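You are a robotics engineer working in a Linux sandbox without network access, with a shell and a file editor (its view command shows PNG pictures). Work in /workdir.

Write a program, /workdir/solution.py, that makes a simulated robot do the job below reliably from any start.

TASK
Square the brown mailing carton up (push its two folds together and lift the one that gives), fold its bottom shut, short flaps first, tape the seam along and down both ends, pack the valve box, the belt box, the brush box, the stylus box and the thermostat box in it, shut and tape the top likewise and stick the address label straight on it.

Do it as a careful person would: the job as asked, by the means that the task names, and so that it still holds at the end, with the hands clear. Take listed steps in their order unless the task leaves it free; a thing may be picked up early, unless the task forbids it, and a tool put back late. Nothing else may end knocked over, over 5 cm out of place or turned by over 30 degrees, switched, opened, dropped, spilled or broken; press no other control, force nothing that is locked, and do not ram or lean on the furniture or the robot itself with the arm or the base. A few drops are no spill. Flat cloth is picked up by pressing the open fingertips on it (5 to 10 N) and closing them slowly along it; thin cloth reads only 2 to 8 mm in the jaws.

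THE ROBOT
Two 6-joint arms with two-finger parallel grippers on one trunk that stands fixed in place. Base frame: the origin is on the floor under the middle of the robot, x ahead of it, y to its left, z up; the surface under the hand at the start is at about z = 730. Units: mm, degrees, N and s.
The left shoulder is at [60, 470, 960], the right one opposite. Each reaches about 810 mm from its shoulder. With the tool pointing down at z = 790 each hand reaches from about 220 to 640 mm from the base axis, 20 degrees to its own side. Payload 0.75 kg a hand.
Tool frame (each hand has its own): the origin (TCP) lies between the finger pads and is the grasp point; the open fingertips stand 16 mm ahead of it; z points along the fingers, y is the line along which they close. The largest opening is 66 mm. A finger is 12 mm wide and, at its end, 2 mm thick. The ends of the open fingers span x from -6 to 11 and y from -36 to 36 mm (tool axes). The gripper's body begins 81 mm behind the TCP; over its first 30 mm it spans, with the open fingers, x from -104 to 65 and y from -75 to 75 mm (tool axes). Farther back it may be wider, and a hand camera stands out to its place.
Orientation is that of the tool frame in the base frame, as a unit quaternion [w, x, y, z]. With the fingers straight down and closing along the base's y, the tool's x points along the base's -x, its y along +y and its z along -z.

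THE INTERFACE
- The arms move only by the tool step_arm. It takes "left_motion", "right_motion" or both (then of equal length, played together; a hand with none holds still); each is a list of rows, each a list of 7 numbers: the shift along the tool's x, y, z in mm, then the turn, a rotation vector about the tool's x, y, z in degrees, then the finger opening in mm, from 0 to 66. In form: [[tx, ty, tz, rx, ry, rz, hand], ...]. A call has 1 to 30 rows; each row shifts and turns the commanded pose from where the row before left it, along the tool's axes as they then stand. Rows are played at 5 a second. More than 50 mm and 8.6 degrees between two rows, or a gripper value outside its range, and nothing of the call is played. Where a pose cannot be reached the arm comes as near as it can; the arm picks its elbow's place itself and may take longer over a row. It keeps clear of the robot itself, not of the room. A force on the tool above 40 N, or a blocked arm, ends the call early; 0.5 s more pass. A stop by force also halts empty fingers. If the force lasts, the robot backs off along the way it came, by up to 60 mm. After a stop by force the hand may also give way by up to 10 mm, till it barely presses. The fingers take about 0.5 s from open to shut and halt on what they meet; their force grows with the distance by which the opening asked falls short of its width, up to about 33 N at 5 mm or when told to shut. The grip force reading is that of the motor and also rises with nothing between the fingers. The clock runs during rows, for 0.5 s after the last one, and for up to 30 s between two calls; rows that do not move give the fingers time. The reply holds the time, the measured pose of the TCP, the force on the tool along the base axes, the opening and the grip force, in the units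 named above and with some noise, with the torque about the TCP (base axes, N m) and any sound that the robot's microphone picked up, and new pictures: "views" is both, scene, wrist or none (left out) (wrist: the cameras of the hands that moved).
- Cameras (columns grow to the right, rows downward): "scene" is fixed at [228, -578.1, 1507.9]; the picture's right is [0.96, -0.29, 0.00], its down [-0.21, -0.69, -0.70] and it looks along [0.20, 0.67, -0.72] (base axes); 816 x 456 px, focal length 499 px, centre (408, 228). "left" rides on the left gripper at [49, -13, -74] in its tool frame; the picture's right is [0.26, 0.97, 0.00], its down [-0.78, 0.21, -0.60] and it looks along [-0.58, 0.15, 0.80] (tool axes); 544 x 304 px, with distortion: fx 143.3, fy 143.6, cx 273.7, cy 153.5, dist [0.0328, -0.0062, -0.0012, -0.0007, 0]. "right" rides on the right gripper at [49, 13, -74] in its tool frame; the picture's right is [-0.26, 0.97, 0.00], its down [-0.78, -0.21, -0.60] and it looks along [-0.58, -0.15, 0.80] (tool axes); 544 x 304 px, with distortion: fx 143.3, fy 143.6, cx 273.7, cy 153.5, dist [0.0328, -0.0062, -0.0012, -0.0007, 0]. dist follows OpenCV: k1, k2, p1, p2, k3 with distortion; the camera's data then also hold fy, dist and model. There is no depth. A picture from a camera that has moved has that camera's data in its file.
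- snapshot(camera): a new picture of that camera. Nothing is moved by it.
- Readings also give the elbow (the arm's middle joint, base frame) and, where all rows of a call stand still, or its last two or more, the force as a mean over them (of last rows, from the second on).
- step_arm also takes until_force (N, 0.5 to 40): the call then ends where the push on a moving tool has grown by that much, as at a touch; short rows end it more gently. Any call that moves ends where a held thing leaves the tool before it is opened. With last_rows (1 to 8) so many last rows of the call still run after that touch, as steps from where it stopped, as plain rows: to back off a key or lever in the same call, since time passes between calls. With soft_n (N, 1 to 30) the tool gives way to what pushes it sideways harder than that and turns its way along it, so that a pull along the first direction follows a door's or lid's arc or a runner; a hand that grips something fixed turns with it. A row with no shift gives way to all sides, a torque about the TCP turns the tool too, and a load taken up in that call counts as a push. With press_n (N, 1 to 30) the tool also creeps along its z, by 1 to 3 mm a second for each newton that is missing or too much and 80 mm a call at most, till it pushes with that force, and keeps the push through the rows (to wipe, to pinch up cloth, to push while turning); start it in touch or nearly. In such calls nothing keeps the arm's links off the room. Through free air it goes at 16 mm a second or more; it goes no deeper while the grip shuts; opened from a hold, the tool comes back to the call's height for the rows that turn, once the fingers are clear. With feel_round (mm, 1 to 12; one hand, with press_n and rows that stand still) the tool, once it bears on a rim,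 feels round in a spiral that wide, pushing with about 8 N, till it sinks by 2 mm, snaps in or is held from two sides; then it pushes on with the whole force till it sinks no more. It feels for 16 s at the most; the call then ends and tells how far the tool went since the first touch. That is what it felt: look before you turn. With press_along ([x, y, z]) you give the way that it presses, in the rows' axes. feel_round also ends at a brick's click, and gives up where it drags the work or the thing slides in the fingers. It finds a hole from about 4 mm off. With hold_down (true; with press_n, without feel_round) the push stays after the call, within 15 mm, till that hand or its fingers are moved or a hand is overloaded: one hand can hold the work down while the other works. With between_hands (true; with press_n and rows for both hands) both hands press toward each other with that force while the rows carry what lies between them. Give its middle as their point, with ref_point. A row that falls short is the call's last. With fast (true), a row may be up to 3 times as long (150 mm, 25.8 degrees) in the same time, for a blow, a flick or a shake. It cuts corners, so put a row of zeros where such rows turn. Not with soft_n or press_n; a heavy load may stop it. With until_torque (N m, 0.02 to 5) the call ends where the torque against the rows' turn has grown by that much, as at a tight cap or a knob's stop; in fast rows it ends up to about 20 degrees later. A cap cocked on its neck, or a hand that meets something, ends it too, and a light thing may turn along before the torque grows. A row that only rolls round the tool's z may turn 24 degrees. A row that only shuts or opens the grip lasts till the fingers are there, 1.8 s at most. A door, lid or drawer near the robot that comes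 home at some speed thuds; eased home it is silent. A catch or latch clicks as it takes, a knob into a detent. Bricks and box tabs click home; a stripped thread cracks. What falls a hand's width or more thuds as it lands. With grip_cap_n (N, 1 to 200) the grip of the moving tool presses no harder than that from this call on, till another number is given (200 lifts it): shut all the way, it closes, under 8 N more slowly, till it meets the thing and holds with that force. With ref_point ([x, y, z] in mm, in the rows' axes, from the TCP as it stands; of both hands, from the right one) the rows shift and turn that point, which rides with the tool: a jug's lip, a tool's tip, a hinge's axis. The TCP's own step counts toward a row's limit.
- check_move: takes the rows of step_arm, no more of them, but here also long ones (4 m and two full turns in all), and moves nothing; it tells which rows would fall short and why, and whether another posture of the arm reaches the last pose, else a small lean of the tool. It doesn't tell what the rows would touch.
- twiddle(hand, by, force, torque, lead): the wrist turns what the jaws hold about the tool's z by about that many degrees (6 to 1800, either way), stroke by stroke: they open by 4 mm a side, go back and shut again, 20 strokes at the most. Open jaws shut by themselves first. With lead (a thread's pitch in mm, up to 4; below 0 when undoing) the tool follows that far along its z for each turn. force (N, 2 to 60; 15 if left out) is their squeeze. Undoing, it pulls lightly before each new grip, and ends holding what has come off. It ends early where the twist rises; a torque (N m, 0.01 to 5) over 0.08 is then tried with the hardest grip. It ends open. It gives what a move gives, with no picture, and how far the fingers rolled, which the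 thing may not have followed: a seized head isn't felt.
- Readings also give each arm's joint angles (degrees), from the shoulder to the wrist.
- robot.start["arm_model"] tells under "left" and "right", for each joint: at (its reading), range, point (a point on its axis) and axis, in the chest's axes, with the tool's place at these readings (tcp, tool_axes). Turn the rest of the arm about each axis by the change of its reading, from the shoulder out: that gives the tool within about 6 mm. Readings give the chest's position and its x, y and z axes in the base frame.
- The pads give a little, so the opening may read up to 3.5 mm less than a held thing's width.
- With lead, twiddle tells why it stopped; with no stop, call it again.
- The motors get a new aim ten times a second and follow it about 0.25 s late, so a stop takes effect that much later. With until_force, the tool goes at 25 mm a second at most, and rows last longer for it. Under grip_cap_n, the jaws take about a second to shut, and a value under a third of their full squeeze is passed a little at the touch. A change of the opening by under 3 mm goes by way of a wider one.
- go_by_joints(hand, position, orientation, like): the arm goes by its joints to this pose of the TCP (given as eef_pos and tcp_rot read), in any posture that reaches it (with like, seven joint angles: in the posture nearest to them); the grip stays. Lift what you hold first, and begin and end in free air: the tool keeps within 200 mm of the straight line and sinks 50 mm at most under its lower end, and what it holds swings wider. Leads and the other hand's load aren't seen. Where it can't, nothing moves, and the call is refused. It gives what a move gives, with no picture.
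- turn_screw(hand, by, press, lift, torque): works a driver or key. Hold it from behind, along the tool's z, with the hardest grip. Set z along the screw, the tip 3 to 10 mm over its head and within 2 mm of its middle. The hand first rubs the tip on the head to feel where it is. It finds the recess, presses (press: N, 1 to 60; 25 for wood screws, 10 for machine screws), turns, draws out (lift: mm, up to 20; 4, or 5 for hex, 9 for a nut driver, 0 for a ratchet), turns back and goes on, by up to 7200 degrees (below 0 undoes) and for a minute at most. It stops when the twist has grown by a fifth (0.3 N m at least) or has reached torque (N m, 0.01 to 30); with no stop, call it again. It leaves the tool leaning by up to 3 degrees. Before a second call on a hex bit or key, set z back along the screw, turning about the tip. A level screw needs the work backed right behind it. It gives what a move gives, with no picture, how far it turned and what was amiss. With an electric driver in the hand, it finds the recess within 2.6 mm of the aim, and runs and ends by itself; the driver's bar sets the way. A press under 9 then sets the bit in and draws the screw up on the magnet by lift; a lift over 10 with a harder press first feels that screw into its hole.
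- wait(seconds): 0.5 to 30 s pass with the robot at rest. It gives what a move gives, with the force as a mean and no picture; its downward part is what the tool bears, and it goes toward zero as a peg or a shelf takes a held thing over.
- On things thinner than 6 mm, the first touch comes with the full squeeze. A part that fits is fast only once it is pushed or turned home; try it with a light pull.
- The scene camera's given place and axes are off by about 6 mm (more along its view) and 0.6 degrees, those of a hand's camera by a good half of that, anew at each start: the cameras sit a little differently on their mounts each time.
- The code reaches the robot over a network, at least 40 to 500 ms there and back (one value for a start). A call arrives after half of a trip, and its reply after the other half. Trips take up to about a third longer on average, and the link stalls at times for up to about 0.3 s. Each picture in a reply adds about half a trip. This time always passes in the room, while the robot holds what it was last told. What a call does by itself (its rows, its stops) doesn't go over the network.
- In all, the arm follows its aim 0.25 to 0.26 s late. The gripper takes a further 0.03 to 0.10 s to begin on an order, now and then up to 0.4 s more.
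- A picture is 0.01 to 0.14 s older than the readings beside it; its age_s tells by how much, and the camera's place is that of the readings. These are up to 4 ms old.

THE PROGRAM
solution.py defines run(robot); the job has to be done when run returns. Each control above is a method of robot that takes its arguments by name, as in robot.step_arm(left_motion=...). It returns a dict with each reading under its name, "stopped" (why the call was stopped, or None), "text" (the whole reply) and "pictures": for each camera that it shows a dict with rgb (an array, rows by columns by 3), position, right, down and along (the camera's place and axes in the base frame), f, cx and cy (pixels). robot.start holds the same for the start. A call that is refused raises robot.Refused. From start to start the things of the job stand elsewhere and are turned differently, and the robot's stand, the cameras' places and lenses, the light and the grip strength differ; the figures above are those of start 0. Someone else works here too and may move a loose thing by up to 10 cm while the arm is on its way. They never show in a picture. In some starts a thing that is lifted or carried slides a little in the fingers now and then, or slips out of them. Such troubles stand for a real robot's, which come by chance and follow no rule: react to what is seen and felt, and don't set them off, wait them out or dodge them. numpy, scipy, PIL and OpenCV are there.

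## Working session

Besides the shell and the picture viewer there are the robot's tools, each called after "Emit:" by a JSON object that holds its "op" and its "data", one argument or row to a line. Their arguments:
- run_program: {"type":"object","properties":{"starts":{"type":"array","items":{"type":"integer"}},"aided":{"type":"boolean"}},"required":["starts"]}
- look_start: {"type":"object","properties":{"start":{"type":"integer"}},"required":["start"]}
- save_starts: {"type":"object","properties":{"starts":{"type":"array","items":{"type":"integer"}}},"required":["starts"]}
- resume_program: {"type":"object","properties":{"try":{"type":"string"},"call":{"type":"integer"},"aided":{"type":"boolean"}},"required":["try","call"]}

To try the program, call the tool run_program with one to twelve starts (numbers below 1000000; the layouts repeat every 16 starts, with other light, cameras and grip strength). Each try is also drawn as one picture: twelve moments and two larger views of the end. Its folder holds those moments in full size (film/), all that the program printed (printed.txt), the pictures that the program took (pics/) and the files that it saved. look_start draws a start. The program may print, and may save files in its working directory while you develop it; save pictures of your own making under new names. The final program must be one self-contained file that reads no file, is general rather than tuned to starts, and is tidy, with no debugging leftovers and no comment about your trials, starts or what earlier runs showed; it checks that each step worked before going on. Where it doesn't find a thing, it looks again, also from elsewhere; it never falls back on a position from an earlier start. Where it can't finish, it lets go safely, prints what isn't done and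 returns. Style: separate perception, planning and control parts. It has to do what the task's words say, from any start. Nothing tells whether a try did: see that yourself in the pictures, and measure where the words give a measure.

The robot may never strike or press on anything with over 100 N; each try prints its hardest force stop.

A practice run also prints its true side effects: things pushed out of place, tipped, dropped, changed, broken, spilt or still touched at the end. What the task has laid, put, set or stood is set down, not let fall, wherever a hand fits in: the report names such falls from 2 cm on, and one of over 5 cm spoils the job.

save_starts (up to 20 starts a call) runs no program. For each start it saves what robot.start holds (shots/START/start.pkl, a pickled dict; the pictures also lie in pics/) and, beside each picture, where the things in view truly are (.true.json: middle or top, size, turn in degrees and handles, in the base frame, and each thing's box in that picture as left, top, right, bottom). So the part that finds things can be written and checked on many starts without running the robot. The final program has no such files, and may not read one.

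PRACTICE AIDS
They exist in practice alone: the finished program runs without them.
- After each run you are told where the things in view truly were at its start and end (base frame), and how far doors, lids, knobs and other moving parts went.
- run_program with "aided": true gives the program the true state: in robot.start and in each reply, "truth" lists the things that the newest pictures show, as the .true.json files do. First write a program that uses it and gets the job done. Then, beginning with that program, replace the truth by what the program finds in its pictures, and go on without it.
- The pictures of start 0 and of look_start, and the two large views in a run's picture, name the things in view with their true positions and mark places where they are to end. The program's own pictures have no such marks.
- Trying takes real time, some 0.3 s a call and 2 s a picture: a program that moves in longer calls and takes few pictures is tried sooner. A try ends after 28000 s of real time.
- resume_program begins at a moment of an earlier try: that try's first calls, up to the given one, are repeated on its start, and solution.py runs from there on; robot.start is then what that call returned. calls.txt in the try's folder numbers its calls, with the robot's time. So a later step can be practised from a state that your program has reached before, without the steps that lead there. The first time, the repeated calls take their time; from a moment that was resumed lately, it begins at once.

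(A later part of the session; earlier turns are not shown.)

```bash
cd /workdir; cat src/c1_vision.py src/c2_eyes.py
```

```text
# ======================================================================================
# Perception, part 1: solid models of the things are fitted to their outlines in the pictures
# ======================================================================================

TABLE_Z = 730.0
TABLE_CHROMA = vec(-0.275, -0.09)
# Colours in the plane of (log red / green, log blue / green): hue, its leeway, least and greatest saturation.
PAINTS = {'table': (-162, 32, 0.13, 0.45), 'card': (-62, 30, 0.14, 0.52), 'red': (-5, 24, 0.4, 9), 'blue': (135, 30, 0.3, 9),
          'green': (-150, 28, 0.4, 9), 'yellow': (-85, 11, 0.4, 9), 'orange': (-58, 15, 0.55, 9)}
FINGER = np.array([(x, y, z) for z, xs, ys in ((17, (-6, 11), (0, 3)), (-30, (-12, 18), (0, 18)), (-45, (-12, 26), (0, 25)),
                                               (-78, (-20, 26), (0, 22))) for x in xs for y in ys], float)
RIG_SPREAD = {'left': [4] * 6 + [0.35] * 3 + [3] * 3, 'right': [4] * 6 + [0.35] * 3 + [3] * 3, 'scene': [0.6] * 3 + [7] * 3}


def sample(image, pixels):
    """The image's values at an array of pixel places; zero outside it."""
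    flat = pixels.reshape(-1, 2).astype(np.float32)
    padded = np.resize(flat, (-(-len(flat) // 1024), 1024, 2))
    values = cv2.remap(image, padded, None, cv2.INTER_LINEAR)
    return values.reshape(-1, *image.shape[2:])[:len(flat)].reshape(*pixels.shape[:-1], *image.shape[2:])


class View:
    """One picture and its camera. A `rig` corrects the joint readings and the camera's mount."""

    def __init__(self, camera, picture, reply):
        self.camera, self.cast, self.table = camera, np.zeros(2), None
        self.rgb = cv2.GaussianBlur(picture['rgb'].astype(np.float32), (0, 0), 0.7)
        self.focal, self.centre = vec(picture['f'], picture.get('fy', picture['f'])), vec(picture['cx'], picture['cy'])
        self.lens = picture.get('dist', np.zeros(5))
        self.mount = vec(*picture['position']), np.array([picture['right'], picture['down'], picture['along']]).T
        if camera in SIDE:
            self.q, self.opening = read_joints(reply, camera), reply[camera + '_grip_width']
            tcp, R = forward(camera, self.q)
            self.mount = (self.mount[0] - tcp) @ R, R.T @ self.mount[1]
        self.adjust(np.zeros(12))

    def adjust(self, rig):
        """Sets the camera's pose, and masks the hand's own fingers."""
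        self.pose, self.maps, self.clear = self.pose_with(rig), {}, np.ones(self.rgb.shape[:2], np.float32)
        if self.camera in SIDE:
            tcp, tool = forward(self.camera, self.q + rig[:6])
            for side in (1, -1):
                finger = tcp + ((FINGER + self.opening / 2 * Y) * (1, side, 1)) @ tool.T
                cv2.fillConvexPoly(self.clear, cv2.convexHull(self.project(finger).astype(np.int32)), 0)
            self.clear = cv2.erode(self.clear, np.ones((9, 9), np.uint8))

    def pose_with(self, rig):
        p, R = self.mount[0] + rig[-3:], rot(rig[-6:-3]) @ self.mount[1]
        if self.camera in SIDE:
            tcp, tool = forward(self.camera, self.q + rig[:6])
            return tcp + tool @ p, tool @ R
        return p, R

    def project(self, points, pose=None):
        p, R = pose or self.pose
        local = (points - p) @ R
        flat = local[..., :2] / np.maximum(local[..., 2:], 1e-3)
        x, y = np.moveaxis(np.clip(flat, -3, 3), -1, 0)
        k1, k2, p1, p2 = self.lens[:4]
        r2 = np.minimum(x * x + y * y, 6)
        scale = 1 + k1 * r2 + k2 * r2 * r2 + 2 * p1 * y + 2 * p2 * x
        return np.stack([x * scale + p2 * r2, y * scale + p1 * r2], -1) * self.focal + self.centre

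    def over_table(self, points):
        """Whether the green table lies behind these points; the wooden floor has the carton's own colour."""
        if self.table is None:
            return np.ones(len(points), bool)
        eye = self.pose[0]
        u, v, _ = self.table.local(eye + (points - eye) * (eye[2] - TABLE_Z) / np.maximum(eye[2] - points[:, 2:], 1)).T
        return (u > 8) & (u < 440) & (v < -8) & (v > -1160)

    def rays(self, pixels):
        """The directions in which these pixels look."""
        flat = bent = (pixels - self.centre) / self.focal
        for _ in range(4):
            r2 = np.minimum((flat ** 2).sum(-1, keepdims=True), 6)
            flat = bent / (1 + self.lens[0] * r2 + self.lens[1] * r2 * r2)
        return np.insert(flat, 2, 1, axis=-1) @ self.pose[1].T

    def chroma(self):
        level = np.log(self.rgb + 6)
        return level[..., [0, 2]] - level[..., [1]] - self.cast

    def paint(self, names):
        """A map that is 1 where the picture has one of these colours, -1 where it has another and 0 where it can't tell."""
        if names not in self.maps:
            a, b = np.moveaxis(self.chroma(), 2, 0)
            depth, margins = np.hypot(a, b), []
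            for name in names.split():
                if name == 'white':
                    margins.append(np.minimum(0.14 - depth, (self.rgb[..., 1] - 95) / 400))
                else:
                    hue, leeway, least, most = PAINTS[name]
                    aside = depth * np.radians(leeway - np.abs(wrap(bearing((a, b)) - hue)))
                    margins.append(np.minimum.reduce([depth - least, most - depth, aside]))
            self.maps[names] = (np.clip(np.max(margins, 0) / 0.05, -1, 1) * self.clear).astype(np.float32)
        return self.maps[names]


def colour_cast(views):
    """By how much one camera's pictures show the green table off its own colour."""
    chroma, centre = np.concatenate([view.chroma()[::3, ::3].reshape(-1, 2) for view in views]), TABLE_CHROMA
    for radius in (0.15, 0.1, 0.07, 0.07):
        centre = np.median(chroma[np.linalg.norm(chroma - centre, axis=1) < radius], axis=0)
    return centre - TABLE_CHROMA


def block(us, vs, zs):
    return np.array([(u, v, z) for u in us for v in vs for z in zs], float)


def wedge(vs, *ends):
    """A plate whose height changes along u; each end is (u, lower z, upper z)."""
    return np.vstack([block([u], vs, zs) for u, *zs in ends])


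def drum(u, v, radius, zs):
    return np.array([vec(u, v, z) + radius * heading(angle) for angle in range(0, 360, 15) for z in zs])


class Shape:
    """A thing as convex solids of one colour."""

    def __init__(self, paint, solids, step=8.0):
        self.paint, self.step = paint, step
        self.solids = [ConvexHull(s) for s in solids]
        self.low, self.high = np.vstack(solids).min(0), np.vstack(solids).max(0)

    def hides(self, eye, points):
        """Whether the rays from the eye through these points meet the thing."""
        met = np.zeros(len(points), bool)
        for hull in self.solids:
            slope, height = (points - eye) @ hull.equations[:, :3].T, hull.equations @ np.append(eye, 1)
            reach = -height / np.where(np.abs(slope) < 1e-9, 1e-9, slope)
            met |= np.where(slope < 0, reach, 0).max(1) < np.where(slope >= 0, reach, np.inf).min(1)
        return met

    def outline(self, eye, step):
        """Points on the outline as seen from the eye, with the outward direction and the edge's own."""
        rows = []
        for hull in self.solids:
            facing = hull.equations @ np.append(eye, 1) > 0
            for face, corner in zip(*np.nonzero(facing[:, None] & ~facing[hull.neighbors])):
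                a, b = hull.points[np.delete(hull.simplices[face], corner)]
                out = unit(cross(b - a, a - eye))
                out *= np.sign(out @ (a - hull.points.mean(0)))
                count = round(np.linalg.norm(b - a) / step)
                rows += [(a + (b - a) * (i + 0.5) / count, out, unit(b - a)) for i in range(count)]
        rows = np.array(rows).reshape(-1, 3, 3)
        return rows[~self.hides(eye, rows[:, 0] + 0.3 * rows[:, 1]) & ~self.hides(eye, rows[:, 0] + 4 * rows[:, 1])]


def search(views, shape, guess, reach, turn, step):
    """The place, on a grid about the guess, at which the shape's outline has its colour inside and not outside."""
    span = np.arange(-np.ceil(reach / step), np.ceil(reach / step) + 1) * step
    shifts = np.stack(np.meshgrid(span, span, [0.0]), -1).reshape(-1, 1, 3)
    radius = max(np.linalg.norm(hull.points[:, :2], axis=1).max() for hull in shape.solids)
    best = (-np.inf, guess)
    for yaw in guess.yaw + np.linspace(-turn, turn, 2 * int(np.ceil(np.radians(turn) * radius / step / 1.5)) + 1):
        place, score = Place(guess.origin, yaw), np.zeros(len(shifts))
        for view in views:
            rows = shape.outline(place.local(view.pose[0]), max(2.5 * step, shape.step)) @ place.R.T
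            if len(rows):
                inside, outside = (sample(view.paint(shape.paint), view.project(place.origin + rows[:, 0] + way * rows[:, 1] + shifts))
                                   for way in (-step, step))
                score += (np.minimum(inside, -outside) + 0.25 * (inside - outside)).sum(1)
        best = max(best, (score.max(), Place(place.origin + shifts[score.argmax(), 0], yaw)), key=lambda b: b[0])
    return best[1]


def edges(view, shape, place, window):
    """For the outline's points in view: the point, the pixel of the edge found near it, the normal, and whether one was."""
    rows = shape.outline(place.local(view.pose[0]), shape.step)
    points, out, along = np.moveaxis(rows @ place.R.T, 1, 0)
    pixels = view.project(place.origin + points)
    seen = sample(view.clear, pixels) > 0.99
    if not seen.any():
        return np.zeros((0, 3)), np.zeros((0, 2)), np.zeros((0, 2)), seen[seen]
    points, out, along, pixels = place.origin + points[seen], out[seen], along[seen], pixels[seen]
    normals = (view.project(points + along) - pixels) @ np.array([[0, 1], [-1, 0]])
    normals /= np.linalg.norm(normals, axis=1, keepdims=True) + 1e-9
    normals *= np.sign(((view.project(points + out) - pixels) * normals).sum(1, keepdims=True))
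    steps = np.arange(-window - 3, window + 3.1, 0.5)
    line = pixels[:, None] + steps[:, None] * normals[:, None]
    colour, paint = sample(view.rgb, line), sample(view.paint(shape.paint), line)
    slope = np.linalg.norm(colour[:, 2:] - colour[:, :-2], axis=2)[:, 4:-4]
    fits = np.minimum(paint[:, :-10], -paint[:, 10:])
    peak = (slope[:, 1:-1] >= slope[:, :-2]) & (slope[:, 1:-1] > slope[:, 2:])
    merit = peak * np.sqrt(slope[:, 1:-1]) * fits[:, 1:-1] / (1 + (steps[6:-6] / window) ** 2)
    row, k = np.arange(len(pixels)), merit.argmax(1) + 1
    before, top, after = slope[row, k - 1], slope[row, k], slope[row, k + 1]
    offset = steps[5:-5][k] + np.clip(0.25 * (before - after) / (before - 2 * top + after - 1e-6), -0.5, 0.5)
    return rows[seen, 0], pixels + offset[:, None] * normals, normals, (merit.max(1) > 0) & (fits[row, k] > 0.2)


def fit(views, things, windows, rigs=None):
    """Moves the places in `things`, a dict of shape: place, onto the pictures' edges; and the cameras' rigs too if given."""
    shapes, cameras = list(things), list(rigs or ())
    ends = np.cumsum([3 * len(shapes)] + [len(rigs[camera]) for camera in cameras])
    spread = np.concatenate([[60, 60, 20] * len(shapes)] + [RIG_SPREAD[camera] for camera in cameras])
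    for window in windows:
        normal, pull = np.diag(spread ** -2.0), np.zeros(len(spread))
        pull[ends[0]:] = -np.concatenate([[]] + [rigs[camera] for camera in cameras]) / spread[ends[0]:] ** 2
        for view in views:
            nudged = [view.pose_with(rigs[view.camera] + 0.01 * e) for e in np.eye(len(rigs[view.camera]))] if rigs else []
            for k, shape in enumerate(shapes):
                place = things[shape]
                local, pixels, normals, found = edges(view, shape, place, window)
                if not found.any():
                    continue
                arms, pixels, normals = local[found] @ place.R.T, pixels[found], normals[found]

                def miss(shift=0.0, pose=None):
                    return ((view.project(place.origin + arms + shift, pose) - pixels) * normals).sum(1)

                now, slopes = miss(), np.zeros((len(arms), len(spread)))
                for j, shift in enumerate((X, Y, np.radians(np.cross(Z, arms)))):
                    slopes[:, 3 * k + j] = (miss(0.01 * shift) - now) / 0.01
                for j, pose in enumerate(nudged):
                    slopes[:, ends[cameras.index(view.camera)] + j] = (miss(pose=pose) - now) / 0.01
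                weight = 0.2 / (1 + (4 * now / max(window, 3)) ** 2)
                normal += slopes.T @ (weight[:, None] * slopes)
                pull -= slopes.T @ (weight * now)
        step = np.linalg.solve(normal, pull)
        for k, shape in enumerate(shapes):
            things[shape] = Place(things[shape].origin + (*step[3 * k:3 * k + 2], 0), things[shape].yaw + step[3 * k + 2])
        for camera, start, end in zip(cameras, ends, ends[1:]):
            rigs[camera] += step[start:end]
        for view in views if rigs else ():
            view.pose = view.pose_with(rigs[view.camera])
    return np.sqrt(np.diag(np.linalg.inv(normal)))


def agreement(views, shape, place, window=2):
    """The share of the outline in view that lies on an edge of the right colour, and how many points do."""
    hits = total = 0
    for view in views:
        local, _, _, found = edges(view, shape, place, window)
        hits += found.sum()
        total += (found | view.over_table(place.origin + local @ place.R.T)).sum()
    return hits / max(total, 1), hits


def moulded(views, paint, make, place, form, spreads):
    """Fits a jointed thing's silhouette to the area that has its colour. `make(**form)` gives its solids, and `spreads` says
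    how far each of the form's angles may be from the expected one. Gives the place and the form that fit best."""
    evidence = []
    for view in views:
        colour = view.paint(paint)[::2, ::2]
        pixels = 2 * np.indices(colour.shape)[::-1].reshape(2, -1).T
        telling = view.over_table(view.pose[0] + 100 * view.rays(pixels)).reshape(colour.shape)
        evidence.append(np.where(telling, colour, np.minimum(colour, 0)))

    def unpack(x):
        return Place(place.origin + (*x[:2], 0), place.yaw + x[2]), {**form, **{k: form[k] + d for k, d in zip(spreads, x[3:])}}

    def score(x):
        at, angles = unpack(x)
        solids = [at.origin + (solid[:, None] + solid).reshape(-1, 3) / 2 @ at.R.T for solid in make(**angles)]
        total = -12 * np.abs(x[3:] / list(spreads.values())).sum()
        for view, colour in zip(views, evidence):
            mask = np.zeros(colour.shape, np.uint8)
            for solid in solids:
                cv2.fillConvexPoly(mask, cv2.convexHull((8 * view.project(solid)).astype(np.int32)), 1, shift=4)
            total += colour[cv2.erode(mask, np.ones((2, 2), np.uint8)) > 0].sum()
        return total

    x = np.zeros(3 + len(spreads))
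    best, axes = score(x), np.diag([12, 12, 6, *(spread / 3 for spread in spreads.values())])
    for scale, leaps in (1, (1, -1, 2, -2, 3, -3)), (0.5, (1, -1)), (0.5, (1, -1, 3, -3, 5, -5)), (0.25, (1, -1)), (0.12, (1, -1)):
        for axis in [*axes, axes[2] + 6 * np.eye(len(x))[3], *axes[:4]]:
            tried = [x + scale * leap * axis for leap in leaps]
            best, x = max([(best, x)] + [(score(t), t) for t in tried], key=lambda option: option[0])
    return unpack(x)
# ======================================================================================
# Perception, part 2: the things of the job. Their frames lie on the table unless told otherwise
# ======================================================================================

BOXES = {'valve': (104, 38, 38), 'belt': (84, 55, 24), 'brush': (66, 42, 28), 'stylus': (50, 36, 22), 'thermostat': (46, 46, 32)}
BOX_PAINTS = {'valve': 'red', 'belt': 'blue', 'brush': 'green', 'stylus': 'yellow', 'thermostat': 'orange'}
BOX_SHAPES = {name: Shape(BOX_PAINTS[name] + ' white', [block((-0.5, 0.5), (-0.5, 0.5), (0, 1)) * size], step=5)
              for name, size in BOXES.items()}

TABLE = Shape('table', [block((0, 700), (-1170, 0), (-0.2, 0))], step=16)
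BOARD = Shape('card', [block((-100, 100), (-150, 150), (0, 9))])
LABEL = Shape('white', [block((-57, 57), (-38, 38), (0, 0.3))], step=6)
GUN = Shape('red orange', [drum(38, 11, 52, (4, 54)), block((-155, -25), (-28.5, -6.5), (14, 44))], step=6)
FLAT = Shape('card', [wedge((-50, 50), (-189.5, 0, 7), (190.5, 7, 12.5)), block((-186, 27), (-131, 131), (0, 3)),
                      wedge((-128, 128), (-187, 4.5, 7.5), (-33, 9.5, 12.5)), block((-27, 187), (-131.5, 131.5), (9.5, 12.5)),
                      wedge((-128, 128), (33, 1, 4), (187, 6, 9))])

# The erected carton: u runs along its length from its left end to its right one. The rims are the long flaps' hinges.
HEAD_RIM, FOOT_RIM = 182.0, 103.0
CARTON_PAINT = 'card orange'
SPREADS = {'skew': 20, 'near': 90, 'far': 90}


def lying(skew):
    """The opened carton on its front wall, with the end walls leaning to the right by this angle."""
    c, s = cos_sin(skew)
    return [np.vstack([block((shift - 112, shift + 112), (-130, 130), [z]) for shift, z in ((-80 * s, 0), (80 * s, 3 + 163 * c))])]


def standing(rim, skew, left, right, near, far):
    """The carton on its top flaps or on its bottom. The upper flaps are at 0 degrees when upright and at 90 when shut."""
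    c, s = cos_sin(skew)
    along, across = 113 * X, 83 * vec(s, c, 0)
    solids = [np.array([a * along + b * across + z * Z for a in (-1, 1) for b in (-1, 1) for z in (0, rim)])]
    for angle, middle, hinge in (left, -along, across), (right, along, across), (near, -across, along), (far, across, along):
        inward = unit(cross(Z, hinge)) * -np.sign(cross(Z, hinge) @ middle)
        c, s = cos_sin(angle)
        solids.append(np.array([middle + rim * Z + a * hinge + b * (c * Z + s * inward) + t * (c * inward - s * Z)
                                for a in (-0.97, 0.97) for b in (0, 79) for t in (0, 3)]))
    return solids


def carton_solids(**form):
    return standing(**form) if 'rim' in form else lying(**form)


def carton_shape(form):
    """The carton's shape for its form: no entry when flat, only the skew when opened, and all angles when it stands."""
    return Shape(CARTON_PAINT, carton_solids(**form)) if form else FLAT


class Eyes:
    """Takes pictures, calibrates the arms and cameras on them, and finds things in them."""

    def __init__(self, body):
        self.body, self.table = body, None
        self.rigs = {camera: np.zeros(len(spread)) for camera, spread in RIG_SPREAD.items()}
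        self.casts = {camera: np.zeros(2) for camera in RIG_SPREAD}

    def shoot(self, *cameras):
        views = [View(camera, self.body.robot.snapshot(camera=camera)['pictures'][camera], self.body.reply) for camera in cameras]
        return self.correct(views)

    def correct(self, views):
        for view in views:
            view.cast, view.table = self.casts[view.camera], self.table
            view.adjust(self.rigs[view.camera])
        return views

    @staticmethod
    def match(views, shape, guess, reach=110, turn=35):
        """The best place for the shape near the guess, the share of its outline that fits there, and how many points do."""
        size = max(np.linalg.norm(hull.points[:, :2], axis=1).max() for hull in shape.solids)
        step, results = np.clip(size / 7, 7, 15), []
        for widely in False, True:
            start = search(views, shape, guess, reach, turn, step) if widely else guess
            things = {shape: search(views, shape, start, step, min(turn, np.degrees(3 * step / size)), step / 3)}
            fit(views, things, (6, 4, 3, 2))
            results.append((things[shape], *agreement(views, shape, things[shape])))
            if results[-1][1] > 0.75 and results[-1][2] > 25:
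                break
        return max(results, key=lambda result: result[1] * result[2])

    def find(self, views, shape, guess, reach=110, turn=35, share=0.5):
        place, fitting, count = self.match(views, shape, guess, reach, turn)
        return place if fitting >= share and count >= 14 else None

    def carton(self, views, form, guess, reach, turn):
        """The carton's place and angles, given those to be expected; None if the pictures don't show it so."""
        place = self.match(views, carton_shape(form), guess, reach, turn)[0]
        if form:
            place, form = moulded(views, CARTON_PAINT, carton_solids, place, form, {k: SPREADS[k] for k in SPREADS if k in form})
        shape = carton_shape(form)
        things = {shape: place}
        fit(views, things, (3, 2))
        fitting, count = agreement(views, shape, things[shape])
        return (things[shape], form) if fitting >= 0.55 and count >= 40 else None

    def confirm(self, views, shape, place):
        """The place refined on these pictures, or None if they show that the thing is not about there."""
        seen, fitting, count = self.match(views, shape, place, 12, 6)
        return seen if fitting >= 0.3 and seen.gap(place, shape.high[0]) < 14 else None

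    def calibrate(self, views):
        """Works out the joint offsets and camera mounts together with the places of all things. None if one is missing."""
        self.casts = {camera: colour_cast([view for view in views if view.camera == camera]) for camera in self.rigs}
        self.correct(views)
        left, right = ([view for view in views if view.camera == hand] for hand in SIDE)
        things = {FLAT: search(views, FLAT, Place((400, -40, TABLE_Z), -92), 160, 45, 22),
                  TABLE: search(views, TABLE, Place((240, 567, TABLE_Z), 0), 130, 0, 20)}
        fit(views, things, (20, 16, 12, 8, 6, 4), self.rigs)
        self.correct(views)
        table = things[TABLE]
        things[LABEL] = self.find(right, LABEL, table.shifted(340, -840, 75), 130, 45, 0.4)
        things[GUN] = self.find(right, GUN, table.shifted(220, -990, 0), 140, 60, 0.4)
        for shape in BOX_SHAPES.values():
            things[shape] = self.find(left, shape, table.shifted(210, -200, 9), 190, 90, 0.4)
        if None in things.values():
            return None
        middle = np.mean([things[shape].point(0, 0, -9) for shape in BOX_SHAPES.values()], axis=0)
        things[BOARD] = self.match(views, BOARD, Place(middle, things[BOX_SHAPES['valve']].yaw + 90), 25, 10)[0]
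        fit(views, things, (5, 3, 2, 2), self.rigs)
        self.table = things[TABLE]
        self.correct(views)
        return things if min(agreement(side, FLAT, things[FLAT])[0] for side in (left, right)) > 0.5 else None
```

```bash
cd /workdir; cat src/d1_layout.py dev/full.py dev/exp.py solution.py; cat ov.py last.sh rep.sh
```

```text
# ======================================================================================
# Planning, part 1: where on the table the carton is worked on
# ======================================================================================

def ring(us, vs, z):
    """Points about 25 mm apart round a level rectangle."""
    along, across = (np.linspace(*ends, 2 + int(ends[1] - ends[0]) // 25) for ends in (us, vs))
    return np.vstack([block(along, vs, [z]), block(us, across, [z])])


class Station:
    """What a part of the job asks of the carton's place, in the carton's frame: the points that carton and hands
    sweep, those that need the table under them, and the places that the wrists must reach."""

    def __init__(self, x, y, yaw, swept, resting, wrists):
        self.wish, self.swept, self.resting, self.wrists = Place((x, y, TABLE_Z), yaw), np.vstack(swept), resting, wrists


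SQUARING = Station(380, -80, -90,
                   [ring((-215, 190), (-131, 131), 0), ring((-302, -190), (-31, 31), 18), ring((-345, -190), (-75, 75), 55),
                    ring((190, 225), (-31, 31), 5), ring((190, 309), (-50, 50), 58), ring((190, 327), (-75, 75), 90)],
                   block((-190, 190), (-85, 85), [0]), [('right', (-30, 0, 310))])
PACKING = Station(360, 55, -76,
                  [ring((-150, 140), (-90, 90), 0), ring((-200, 113), (-90, 90), 30), ring((113, 285), (-109, -43), 40),
                   ring((113, 333), (-112, 57), 65), ring((-293, 250), (-50, 50), 72), ring((-113, 113), (-152, 152), 95)],
                  block((-60, 60), (-70, 70), [0]), [('right', (99, -58, 440)), ('left', (6, 0, 400)), ('left', (-149, 175, 400))])
TAPING = Station(385, -30, -57,
                 [ring((-125, 125), (-90, 90), 0), ring((-165, 165), (-40, 40), 65), ring((-240, 230), (-50, 50), 92)],
                 np.vstack([block((-113, 113), [0], [0]), block((-60, 60), (-80, 80), [0])]),
                 [('right', (-257, -193, 309)), ('left', (-143, 166, 410)), ('right', (262, 0, 320))])


def distance(points, place, low, high):
    """How far points lie outside a block; negative inside it."""
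    beyond = np.maximum(low - place.local(points), place.local(points) - high)
    return np.linalg.norm(np.maximum(beyond, 0), axis=-1) + np.minimum(beyond.max(-1), 0)


GRIPPER = np.vstack([block((-6, 11), (-35, 0, 35), [16]), block((-15, 15), (-75, 0, 75), (-111, -81)),
                     block((-104, -60), (-21, 21), (-128, -92)), block([65], (-25, 25), (-111, -66)),
                     block((-28, 28), (-28, 28), (-140, -190, -235))])


class Room:
    """The table and what stands on it: `things` maps shapes to places, `carton` is the block that the carton fills."""

    def __init__(self, things):
        self.things, self.carton = things, None
        self.carried = {hand: np.zeros((0, 3)) for hand in SIDE}

    def blocks(self):
        things = self.things
        return [(Place(TABLE_Z * Z, 0), (-400, -700, -100), (175, 700, 103)),       # the robot's stand
                (things[TABLE], (415, -820, -50), (700, -200, 60)),                 # the cluttered back of the table
                (things[TABLE], (490, -820, -50), (700, -390, 290)),
                (things[LABEL], (-36, -60, -120), (86, 60, 3)), (things[LABEL], (-57, -38, -20), (0, 38, 3)),
                (things[GUN], (-14, -62, -50), (153, 63, 56)), (things[GUN], (-157, -29, -50), (0, -6, 44)),
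                (things[BOARD], (-100, -150, -50), (100, 150, 9)),
                *((things[shape], vec(*BOXES[name]) * (-0.5, -0.5, -1), vec(*BOXES[name]) * (0.5, 0.5, 1))
                  for name, shape in BOX_SHAPES.items() if shape in things)]

    def strain(self, station, origins, yaw):
        """For an array of origins: by how much the station lacks room, table and reach there."""
        def spread(points):
            return origins[:, None] + np.asarray(points, float) @ rz(yaw).T

        swept = spread(station.swept)
        lacks = [20 - distance(swept, *solid).min(1) for solid in self.blocks()]
        lacks.append(-self.things[TABLE].local(spread(station.resting))[..., 0].min(1))
        lacks += [0.6 * (np.linalg.norm(spread([wrist])[:, 0] - shoulder(hand), axis=1) - 545) for hand, wrist in station.wrists]
        return np.linalg.norm(np.maximum(lacks, 0), axis=0)

    def choose(self, station):
        """The place near the wished one that suits the station best."""
        wish = best = station.wish
        for step in (24, 8, 3):
            span = np.arange(-3, 4) * step
            origins, options = best.origin + block(span, span, [0]), []
            for turned in best.yaw + span / 6:
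                cost = (self.strain(station, origins, turned) ** 2 + (np.linalg.norm(origins - wish.origin, axis=1) / 10) ** 2
                        + ((turned - wish.yaw) / 1.5) ** 2)
                options.append((cost.min(), Place(origins[cost.argmin()], turned)))
            best = min(options, key=lambda option: option[0])[1]
        return best

    def shortfall(self, station, place, best):
        """By how much the place is worse than the best one."""
        here, there = (self.strain(station, p.origin[None], p.yaw)[0] for p in (place, best))
        return here - there

    def detour(self, flat, goal):
        """The place by way of which the flat carton slides to the goal with the least rubbing on other things."""
        def cost(via):
            path = [a.toward(b, share) for a, b in ((flat, via), (via, goal)) for share in np.linspace(0.1, 1, 8)]
            points = np.array([place.origin + ring((-190, 190), (-131, 131), 4) @ place.R.T for place in path])
            rubbing = sum((np.maximum(10 - distance(points, *solid).min(1), 0) ** 2).sum() for solid in self.blocks())
            return rubbing + flat.gap(via) + via.gap(goal)

        middle = flat.toward(goal, 0.5)
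        return min((Place(middle.origin + shift, flat.toward(goal, share).yaw)
                    for shift in block((0, -25, -50, 20), (0, 25, 50, 80, -25), [0]) for share in (0.5, 0.1, 1)), key=cost)

    def leeway(self, moving, **joints):
        """How near the moving arms come to anything, the other arm included, in this posture."""
        clouds = {}
        for hand, q in joints.items():
            points, _, tcp, R = chain(hand, q)
            forearm = np.linspace(points[2], points[3], 5) - 30 * Z
            clouds[hand] = np.vstack([tcp + np.vstack([GRIPPER, self.carried[hand]]) @ R.T, forearm])
        points = np.vstack([clouds[hand] for hand in moving])
        return min(points[:, 2].min() - TABLE_Z, np.linalg.norm(clouds['left'][:, None] - clouds['right'], axis=2).min() - 15,
                   *(distance(points, *solid).min() for solid in self.blocks() + [self.carton] if solid))

    def route(self, starts, goals):
        """The legs of a swing that keeps clear: straight if that will do, else with the arms raised on the way."""
        def posture(a, b, share):
            return {**starts, **{hand: a[hand] + share * (b[hand] - a[hand]) for hand in goals}}

        def raised(joints, by):
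            return {hand: np.maximum(joints[hand] - vec(0, by, 0, 0, 0, 0), JOINT_LOW + 20 * vec(0, 1, 0, 0, 0, 0)) for hand in goals}

        need, options = min(45, *(self.leeway(goals, **posture(starts, goals, share)) for share in (0, 1))) - 4, []
        for first, last in (0, 0), (12, 0), (0, 12), (15, 15), (30, 10), (10, 30), (30, 30), (45, 45):
            legs = [raised(starts, first)] * (first > 0) + [raised(goals, last)] * (last > 0) + [goals]
            options.append((min(self.leeway(goals, **posture(a, b, share)) for a, b in zip([starts] + legs, legs)
                                for share in np.linspace(0, 1, 3 + int(max(np.abs(b[h] - a[h]).max() for h in goals) / 8))), legs))
            if options[-1][0] >= need:
                break
        return max(options, key=lambda option: option[0])[1]
"""Runs the job with logging, overlays and checkpoints."""
import sys; sys.path.insert(0,'/workdir/dev')
from data import *
import exp, io, time
SH={'FLAT':FLAT,'TABLE':TABLE,'BOARD':BOARD,'LABEL':LABEL,'GUN':GUN,**BOX_SHAPES}; SN={id(v):k for k,v in SH.items()}
fmt=lambda p:'none' if p is None else f'({p.origin[0]:.0f},{p.origin[1]:.0f},{p.yaw:.1f})'
class P(pickle.Pickler):
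    def persistent_id(s,o): return SN.get(id(o)) or ('robot' if isinstance(o,Tap) else None)
class U(pickle.Unpickler):
    def persistent_load(s,k): return SH.get(k) or s.tap
    def find_class(s,m,n): return getattr(exp,n) if m=='exp' else super().find_class(m,n)
TAP=[None]
def angles():
    d={t['name'][21:].replace(' flap','').replace(' bottom','B').replace(' top','T').replace(' wall','W').replace('left','l').replace('right','r').replace('front','f').replace('back','b'):round(t['now']) for t in TAP[0].now if 'now' in t}
    return ' '.join(f'{k}={d[k]}' for k in sorted(d,key=lambda k:k[::-1]))
def true_of(shape):
    T=TAP[0].truth; n=SN.get(id(shape))
    try:
        if n=='FLAT': return flat_truth(T)
        if n: t=T[{'LABEL':'address label','GUN':'red tape gun'}.get(n,n+' box')]; return Place(t['centre'],t['yaw'])
        t=T['brown mailing carton']; c=V(*t['centre'])
        if c[2]>750: c+=heading(t['yaw']+90)*(81.5 if c[2]>830 else -81.5)
        return Place(c,t['yaw'])
    except KeyError: return None
def true_carton(T):
    n='brown mailing carton'; g=lambda k:T.get(n+' '+k,{}).get('now',np.nan); t=T[n]; c=V(*t['centre']); lw=g('left wall')
    if c[2]<750: return Place(V(*(c+80*cos_sin(lw)[0]*heading(t['yaw']))[:2],730),t['yaw']),dict(skew=90-lw)
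    head=c[2]>830; s=1 if head else -1; c=c+81.5*heading(t['yaw']+s*lw); k='bottom' if head else 'top'
    return Place(V(*c[:2],730),t['yaw']),dict(skew=s*(90-lw),left=g(f'left {k} flap'),right=g(f'right {k} flap'),near=g(f"{'front' if head else 'back'} {k} flap"),far=g(f"{'back' if head else 'front'} {k} flap"))
def overlay(views,things):
    ims=[cv2.resize(draw(v,things),(544,304),interpolation=cv2.INTER_AREA) for v in views]; cv2.imwrite(f'o{TAP[0].n:03d}.jpg',np.hstack(ims))
_match=Eyes.match
def match(views,shape,guess,*a):
    r=_match(views,shape,guess,*a)
    if len(views)<6:
        if id(shape) in SN: print(f'  {TAP[0].n} see {SN[id(shape)]} {fmt(r[0])} {r[1]:.2f} {r[2]} guess {fmt(guess)} true {fmt(true_of(shape))}')
        overlay(views,{shape:r[0]})
    return r
Eyes.match=staticmethod(match)
_carton=Eyes.carton
def carton(s,views,form,guess,*a):
    r=_carton(s,views,form,guess,*a)
    if form:
        try: p,tf=true_carton(TAP[0].truth); t=f'true {fmt(p)} '+' '.join(f'{v:.0f}' for v in tf.values())
        except Exception: t=''
        if r: sh=carton_shape(r[1]); overlay(views,{sh:r[0]}); print(f'  {TAP[0].n} carton {fmt(r[0])}',*[round(r[1][k]) for k in SPREADS if k in form],'%.2f %d'%agreement(views,sh,r[0]),'guess',fmt(guess),t)
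        else: print(f'  {TAP[0].n} carton NOT FOUND',t)
    return r
Eyes.carton=carton
_shoot=Eyes.shoot
def shoot(s,*c):
    vs=_shoot(s,*c)
    for v in vs: v.raw=v.rgb.astype(np.uint8)
    return vs
Eyes.shoot=shoot
PICS=set()
def mark(s,name):
    b=s.body; o=[]
    if name in PICS: r=b.robot.snapshot(camera='scene'); cv2.imwrite(f'v{b.robot.n:03d}_scene{name}.png',r['pictures']['scene']['rgb'][...,::-1]); o=[angles()]
    if len(name)<15:
        for h in SIDE: a=b.aim(h); w=b.where(h,a.at); o+=[h[0],'dp',(w.p-a.p).round(),'F',b.force(h).round(),b.width(h)]
    print(' ',b.robot.n,'--',name,*o)
Moves.mark=mark
def runner(state=None,until=None,pics=(),extra=None):
    def run(robot):
        tap=TAP[0]=Tap(robot); PICS.update(pics); out=sys.stdout; sys.stdout=open('dev.txt','w',buffering=1); first=0
        if state:
            u=U(open(glob.glob(f'/workdir/runs/{state[0]}*/ck_{state[1]}.pkl')[0],'rb')); u.tap=tap; job,tap.n,first=u.load()
        else: job=Job(tap)
        try:
            for k,(name,step) in enumerate(extra(job) if extra else job.steps()[:until]):
                if k<first and not extra: continue
                print(f'STEP {k} {name} call {tap.n} t={job.body.reply["clock"]:.0f}')
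                r=job.body.reply; job.body.reply={k:v for k,v in r.items() if k!='pictures'}; P(open(f'ck_{k}.pkl','wb')).dump((job,tap.n,k))
                job.attempt(name,step)
            print('DONE',tap.n,job.body.reply['clock']); print('DONE',file=out)
        except Exception as e:
            print('FAILED',repr(e),[f'{f.name}:{f.lineno}' for f in traceback.extract_tb(e.__traceback__)[1:]]); print('FAILED',name,repr(e),file=out)
        finally: pickle.dump(tap.log,open('log.pkl','wb')); sys.stdout=out
    return run
"""Development harness: loads the parts in src/ and adds logging, checkpoints and truth printing."""
import glob, pickle, copy, os, traceback
for _f in sorted(glob.glob('/workdir/src/*.py')): exec(compile(open(_f).read(),_f,'exec'))
np.set_printoptions(precision=1, suppress=True, linewidth=200)
V=vec
CAL={0:{'left':V(1.1,.3,-.8,-2.6,1.9,-.2, 0,-.2,0,-.1,-1.1,2.2),'right':V(.4,.7,-.7,-.6,.4,-1.1, 0,.4,0,.7,.6,-1.4)},
     3:{'left':V(2.2,-.2,-.2,-5.1,1.2,-1.5, .2,.2,0,-3.5,2.3,1.2),'right':V(-1,.1,-.2,2.8,1.5,-.2, .2,0,0,-.6,.2,-2.4)}}
class Tap:
    """Counts and logs the calls."""
    def __init__(s,robot,n=0): s.robot=robot; s.n=n; s.start=robot.start; s.Refused=robot.Refused; s.log=[dict(robot.start,n=n)]; s.truth={}; s.see(robot.start)
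    def see(s,r):
        s.now=r.get('truth',[])
        for t in s.now: s.truth[t['name']]=t
    def __getattr__(s,k):
        f=getattr(s.robot,k)
        def g(**kw):
            r=f(**kw); s.n+=1; s.log.append(dict(r,n=s.n,call=k,kw=kw)); s.see(r); return r
        return g
class Dev(Body):
    def __init__(s,robot,cal=None,state=None):
        Body.__init__(s,Tap(robot))
        if state:
            d=pickle.load(open(glob.glob(f'/workdir/runs/{state[0]}*/ck_{state[1]}.pkl')[0],'rb'))
            s.arms,s.robot.n,s.reply,s.mem=d['arms'],d['n'],d['reply'],d['mem']
        else:
            s.mem={}
            for h in SIDE:
                if cal is not None: s.arms[h].offset=CAL[cal][h][:6]
                s.anchor(h)
    def ck(s,name):
        pickle.dump(dict(arms=s.arms,n=s.robot.n,reply={k:v for k,v in s.reply.items() if k!='pictures'},mem=s.mem),open(f'ck_{name}.pkl','wb')); print('checkpoint',name,'call',s.robot.n)
    def pic(s,c,name=''):
        r=s.robot.snapshot(camera=c); cv2.imwrite(f'v{s.robot.n:03d}_{c}{name}.png',r['pictures'][c]['rgb'][...,::-1]); return r
    def show(s,*hands,tag=''):
        o=[]
        for h in hands:
            a=s.aim(h); w=s.where(h,a.at); o+=[h[0],'p',w.p,'dp',w.p-a.p,'dR',rotvec(w.R@a.R.T).round(),'F',s.force(h).round(),'w',s.width(h)]
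        print(s.robot.n,tag,*o)
    def thing(s,name):
        for k,t in s.robot.truth.items():
            if k.endswith(name): return t
    def angles(s):
        d={t['name'][21:].replace(' flap','').replace(' bottom','B').replace(' top','T').replace(' wall','W'):round(t['now'],1) for t in s.robot.now if 'now' in t}
        c=[t for t in s.robot.now if t['name'].endswith('carton')]
        print('    ',' '.join(f'{k}={d[k]:g}' for k in sorted(d,key=lambda k:k[::-1])))
def experiment(cal=None,state=None):
    def deco(f):
        def run(robot):
            b=Dev(robot,cal,state)
            try: f(b)
            except Trouble as e: print('TROUBLE',e); print(''.join(traceback.format_tb(e.__traceback__)[1:2])); b.pic('scene')
            finally: pickle.dump(b.robot.log,open('log.pkl','wb'))
        return run
    return deco
HAND=np.array([(x,y,z) for x in(-15,15) for y in(-75,0,75) for z in(-81,-111)]+[(x,y,z) for x in(-104,-60) for y in(-21,21) for z in(-92,-128)]+[(65,y,z) for y in(-25,25) for z in(-66,-111)]+[(x,y,z) for x,y in((40,0),(-40,0),(0,40),(0,-40)) for z in(-140,-200,-235)],float)
def boxdist(P,lo,hi):
    d=np.maximum(lo-P,P-hi); return np.where(d.max(1)>0,np.linalg.norm(np.maximum(d,0),axis=1),d.max(1)).min()
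class Dry(Dev):
    """Kinematics only: prints the joint angles and clearances of each move."""
    feeder=V(559,-280,0); quiet=False
    def __init__(s,state=None):
        if state: d=pickle.load(open(glob.glob(f'/workdir/runs/{state[0]}*/ck_{state[1]}.pkl')[0],'rb')); s.arms,s.mem,s.reply=d['arms'],d['mem'],d['reply']
        else:
            s.arms={h:Arm(h) for h in SIDE}; s.mem={}
            for h,a in s.arms.items(): a.q=PARK[h]; a.aim=Way(*forward(h,a.q))
        s.robot=s; s.n=0; s.t=0; s.sounds=[]
    def play(s,steps,still=0,**o):
        n=max(map(len,steps.values())); s.t+=n/5+.7; pts={}
        for h,a in s.arms.items():
            Q=[q for q,_ in steps.get(h,[(a.q,0)])]; Q+=Q[-1:]*(n-len(Q)); pts[h]=np.array([p+HAND@R.T for p,R in (forward(h,q) for q in Q)])
        gap=min(np.linalg.norm(l[:,None]-r[None],axis=2).min() for l,r in zip(pts['left'],pts['right']))
        fr=[f for f in traceback.extract_stack() if f.filename.endswith(('d_job.py','solution.py')) and f.name not in('both','enter','approach','park')][-1]
        for h,st in steps.items():
            a=s.arms[h]; Q=np.array([a.q]+[q for q,_ in st]); a.q,a.aim=st[-1]; P=pts[h].reshape(-1,3)
            c=dict(table=P[:,2].min()-730,slab=boxdist(P,V(-400,-700,0),V(170,700,833)),feeder=boxdist(P,s.feeder+V(-60,-62,0),s.feeder+V(85,62,805)),hands=gap)
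            w=[f'{k}={v:.0f}' for k,v in c.items() if v<(20 if k!='hands' else 33)]
            if Q[:,2].min()<50: w+=[f'q3={Q[:,2].min():.0f}']
            if np.abs(Q[:,4]).min()<12 and traceback.extract_stack()[-2].name!='swing': w+=['q5~0']
            if np.abs(Q[:,[3,5]]).max()>165: w+=['limit']
            if np.abs(np.diff(Q,axis=0)).max()>14: w+=[f'step={np.abs(np.diff(Q,axis=0)).max():.0f}']
            if w or not s.quiet: print(fr.name[:12],fr.lineno,h[0],len(st),a.q.round(),*w)
    def joints(s,h): return s.arms[h].q
    def wait(s,seconds): s.t+=seconds
    def pic(s,*a): pass
    def ck(s,*a): pass
    def show(s,*a,**k): pass
    def angles(s): pass
    def thing(s,n): pass
_experiment=experiment
def experiment(cal=None,state=None):
    def deco(f):
        if f.__module__=='__main__': f(Dry(state))
        return _experiment(cal,state)(f)
    return deco
def gunpose(b,C,G):
    t=b.thing('gun'); d=G.T@(V(*t['handles'][0])-V(*t['centre'])); c=G.T@(V(*t['centre'])-C)
    L=np.degrees(np.arctan2(-d[0],d[2]))-10.6; co,s=cos_sin(L)
    heard=[l for r in b.robot.log[getattr(b,'_h',0):] for l in r.get('text','').split('\n') if l.startswith('heard')]
    b._h=len(b.robot.log); print('     gun roller',V(c[0]+141*s-48*co,c[1]-1.5*d[1],c[2]-141*co-48*s),'lean',round(L,1),heard)
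Dev.gunpose=gunpose; Dry.gunpose=lambda *a:None
def true_place(b,z,guess):
    if isinstance(b,Dry): return Place(V(*guess[:2],z),guess[2])
    b.pic('scene'); t=b.thing('carton'); c=V(*t['centre']); c+=heading(t['yaw']+90)*(81.5 if c[2]>830 else -81.5); print('   carton',c[:2],t['yaw'],end=''); b.angles()
    return Place(V(*c[:2],z),t['yaw'])
def job(b):
    j=Moves(b); j.__dict__.update(b.mem)
    def mark(name): print('--',name); b.pic('scene',name); b.angles(); b.show('left','right')
    j.mark=mark; return j
def save(j,name):
    j.body.mem={k:v for k,v in j.__dict__.items() if k not in('body','eyes','mark')}; j.body.ck(name)
at=lambda p,z:Place(V(p[0],p[1],z),p[2])
Dry.quiet=True
Dry.snapshot=lambda *a,**k:None
import sys; sys.path.insert(0,'/workdir/dev')
from full import *
run=runner()
import sys,glob,cv2,numpy as np,os
# ov.py run scale cols n1 n2 ... : overlays
d=glob.glob('/workdir/runs/'+sys.argv[1]+'*')[0]; s=float(sys.argv[2]); cols=int(sys.argv[3])
F=[f'{d}/o{int(n):03d}.jpg' for n in sys.argv[4:]] or sorted(glob.glob(d+'/o*.jpg')); ims=[]
for f in F:
    i=cv2.imread(f)
    for k in range(0,i.shape[1],544):
        t=cv2.resize(i[:,k:k+544],None,fx=s,fy=s,interpolation=cv2.INTER_AREA if s<1 else cv2.INTER_CUBIC); cv2.putText(t,os.path.basename(f)[:-4],(2,12),0,.45,(0,255,255),1); ims.append(t)
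while len(ims)%cols: ims.append(ims[0]*0)
cv2.imwrite('/workdir/viz/m.png',np.vstack([np.hstack(ims[i:i+cols]) for i in range(0,len(ims),cols)]))
#!/bin/bash
# last.sh cols scale [glob]: montage of the newest run's own pictures
rm -f /workdir/viz/m.png; d=$(ls -d /workdir/runs/* | tail -1); python3 /workdir/mont.py $1 $2 $d/${3:-v*.png} 2>/dev/null; echo $d
#!/bin/bash
# side by side: cropped scene pictures and wrist pictures of the newest run
cd /workdir; python3 crop.py $1 $2 $3 $4 ${5:-1.4} 3 >/dev/null; cp viz/m.png viz/a.png; ./last.sh 3 ${6:-0.8} 'v*[tt].png'
python3 - <<'P'
import cv2,numpy as np,os
ims=[cv2.imread(f) for f in('viz/a.png','viz/m.png') if os.path.exists(f)]; w=max(i.shape[1] for i in ims)
cv2.imwrite('viz/m.png',np.vstack([np.pad(i,((0,0),(0,w-i.shape[1]),(0,0))) for i in ims]))
P
```

```bash
cd /workdir; ls runs | tail -8; ls runs/060_start28* | head -80; cat runs/060_start28*/dev.txt | cut -c1-220; cat runs/060_start19*/dev.txt | cut -c1-220 | tail -30
```

```text
057_start8
057_start9
058_start3
058_start7
059_start12
059_start3
060_start19
060_start28
calls.txt
ck_0.pkl
ck_1.pkl
ck_2.pkl
ck_3.pkl
ck_4.pkl
dev.txt
film
film.png
log.pkl
o039.jpg
o043.jpg
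o052.jpg
o058.jpg
o072.jpg
o085.jpg
o095.jpg
o110.jpg
o124.jpg
o138.jpg
pics
printed.txt
solution.py
STEP 0 find the things call 0 t=0
STEP 1 square the carton up call 35 t=67
  39 see FLAT (301,-62,-94.2) 0.77 157 guess (300,-61,-93.8) true (306,-61,-94.0)
  43 see FLAT (301,-61,-93.8) 1.00 72 guess (300,-63,-93.9) true (306,-61,-94.0)
  52 see FLAT (341,-48,-97.0) 1.00 234 guess (337,-53,-97.0) true (346,-47,-97.0)
  58 see FLAT (339,-48,-96.0) 0.94 136 guess (341,-48,-97.0) true (346,-47,-97.0)
  59 -- touch l dp [-1.  4.  0.] F [-8. 10. 17.] 59.7 r dp [0. 3. 2.] F [-5. -4.  2.] 59.6
  60 -- lift l dp [1. 1. 1.] F [-2. 12. 10.] 60.1 r dp [-2. 12.  4.] F [  3. -11.  -6.] 59.6
  63 -- up l dp [3. 8. 2.] F [-1.  8. 11.] 59.4 r dp [-0. -5.  4.] F [-11. -23.  14.] 59.8
  66 -- bent l dp [ 1. -1.  1.] F [ 1. -1. -3.] 59.8 r dp [-1.  3. 10.] F [ -4. -10.   8.] 59.6
  72 carton (358,64,-96.0) -1 0.89 180 guess (355,61,-97.0) true (363,65,-97.0) -1
STEP 2 stand it on its top flaps call 72 t=139
  85 carton (347,63,-88.6) 2 -4 0 0.89 191 guess (347,63,-88.8) true (351,62,-89.0) 0 0 0 0 0
STEP 3 spread the long bottom flaps call 85 t=172
  89 -- flared l dp [ -9. -13.   4.] F [-2. -3.  8.] 0.0 r dp [14. -0.  6.] F [3. 2. 7.] 0.0
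  95 carton (347,60,-95.4) -6 -52 -41 0.83 192 guess (347,63,-88.6) true (350,62,-95.0) -7 0 0 -49 -53
STEP 4 fold the short bottom flaps call 95 t=197
  110 carton (302,65,-108.3) -7 -52 -44 0.82 165 guess (347,63,-88.8) true (304,67,-108.0) -9 0 0 -49 -53
  124 carton (299,61,-108.6) -10 -52 -56 0.89 185 guess (347,63,-88.8) true (303,64,-108.0) -10 0 0 -49 -53
  138 carton (303,66,-108.2) -8 -52 -44 0.86 176 guess (347,63,-88.8) true (306,67,-108.0) -10 0 0 -49 -53
Trouble with "fold the short bottom flaps": the carton does not come to its place
FAILED Trouble('the carton does not come to its place') ['attempt:196', 'fold_short:132', 'bring:124']
STEP 0 find the things call 0 t=0
STEP 1 square the carton up call 35 t=59
  39 see FLAT (404,-90,-67.0) 0.99 222 guess (403,-89,-66.7) true (406,-89,-67.0)
  44 see FLAT (405,-90,-66.7) 1.00 102 guess (404,-90,-66.9) true (406,-89,-67.0)
  53 see FLAT (359,-105,-90.1) 0.88 212 guess (353,-104,-92.5) true (361,-103,-90.0)
  58 see FLAT (360,-104,-90.2) 1.00 72 guess (359,-105,-90.0) true (361,-103,-90.0)
  67 see FLAT (358,-105,-91.1) 0.87 212 guess (353,-104,-92.5) true (359,-104,-91.0)
  71 see FLAT (359,-105,-91.1) 1.00 75 guess (358,-105,-91.1) true (359,-104,-91.0)
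  80 see FLAT (358,-105,-91.0) 0.86 211 guess (353,-104,-92.5) true (360,-103,-91.0)
  86 see FLAT (356,-105,-88.7) 0.92 132 guess (358,-105,-91.1) true (360,-103,-91.0)
  87 -- touch l dp [-2.  5.  2.] F [-7.  9.  9.] 59.7 r dp [1. 1. 1.] F [-4. -1.  4.] 59.8
  88 -- lift l dp [-2.  0.  2.] F [1. 8. 5.] 60.3 r dp [ 0. 11.  4.] F [  5. -13.  -5.] 59.8
  91 -- up l dp [0. 7. 3.] F [-2.  6. 11.] 60.8 r dp [ 4. -7.  5.] F [ -8. -13.  12.] 59.8
  94 -- bent l dp [-3. -0.  5.] F [ 1. -1. -3.] 60.0 r dp [ 3. -4.  1.] F [-4. -8.  6.] 59.9
  100 carton (362,9,-90.2) 0 0.90 188 guess (360,5,-91.1) true (364,10,-91.0) -1
STEP 2 stand it on its top flaps call 100 t=154
  113 carton (358,46,-83.0) -1 4 0 0.95 205 guess (360,47,-82.2) true (360,46,-83.0) -0 0 0 0 0
STEP 3 spread the long bottom flaps call 113 t=183
  117 -- flared l dp [ -7. -12.   4.] F [-1. -3.  8.] 0.0 r dp [ 9. -2.  6.] F [2. 0. 7.] 0.1
  123 carton (361,42,-87.1) -5 -52 -48 0.81 186 guess (358,46,-83.0) true (361,45,-87.0) -5 0 0 -50 -54
STEP 4 fold the short bottom flaps call 123 t=206
  137 carton (307,46,-106.2) -7 -52 -41 0.80 145 guess (360,47,-82.2) true (308,48,-106.0) -8 0 0 -49 -53
  152 carton (313,45,-104.6) -7 -52 -41 0.83 158 guess (360,47,-82.2) true (313,46,-105.0) -8 0 0 -49 -50
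  166 carton (313,45,-102.8) -3 -52 -41 0.81 157 guess (360,47,-82.2) true (314,47,-103.0) -4 0 0 -49 -48
Trouble with "fold the short bottom flaps": the carton does not come to its place
FAILED Trouble('the carton does not come to its place') ['attempt:196', 'fold_short:132', 'bring:124']
```

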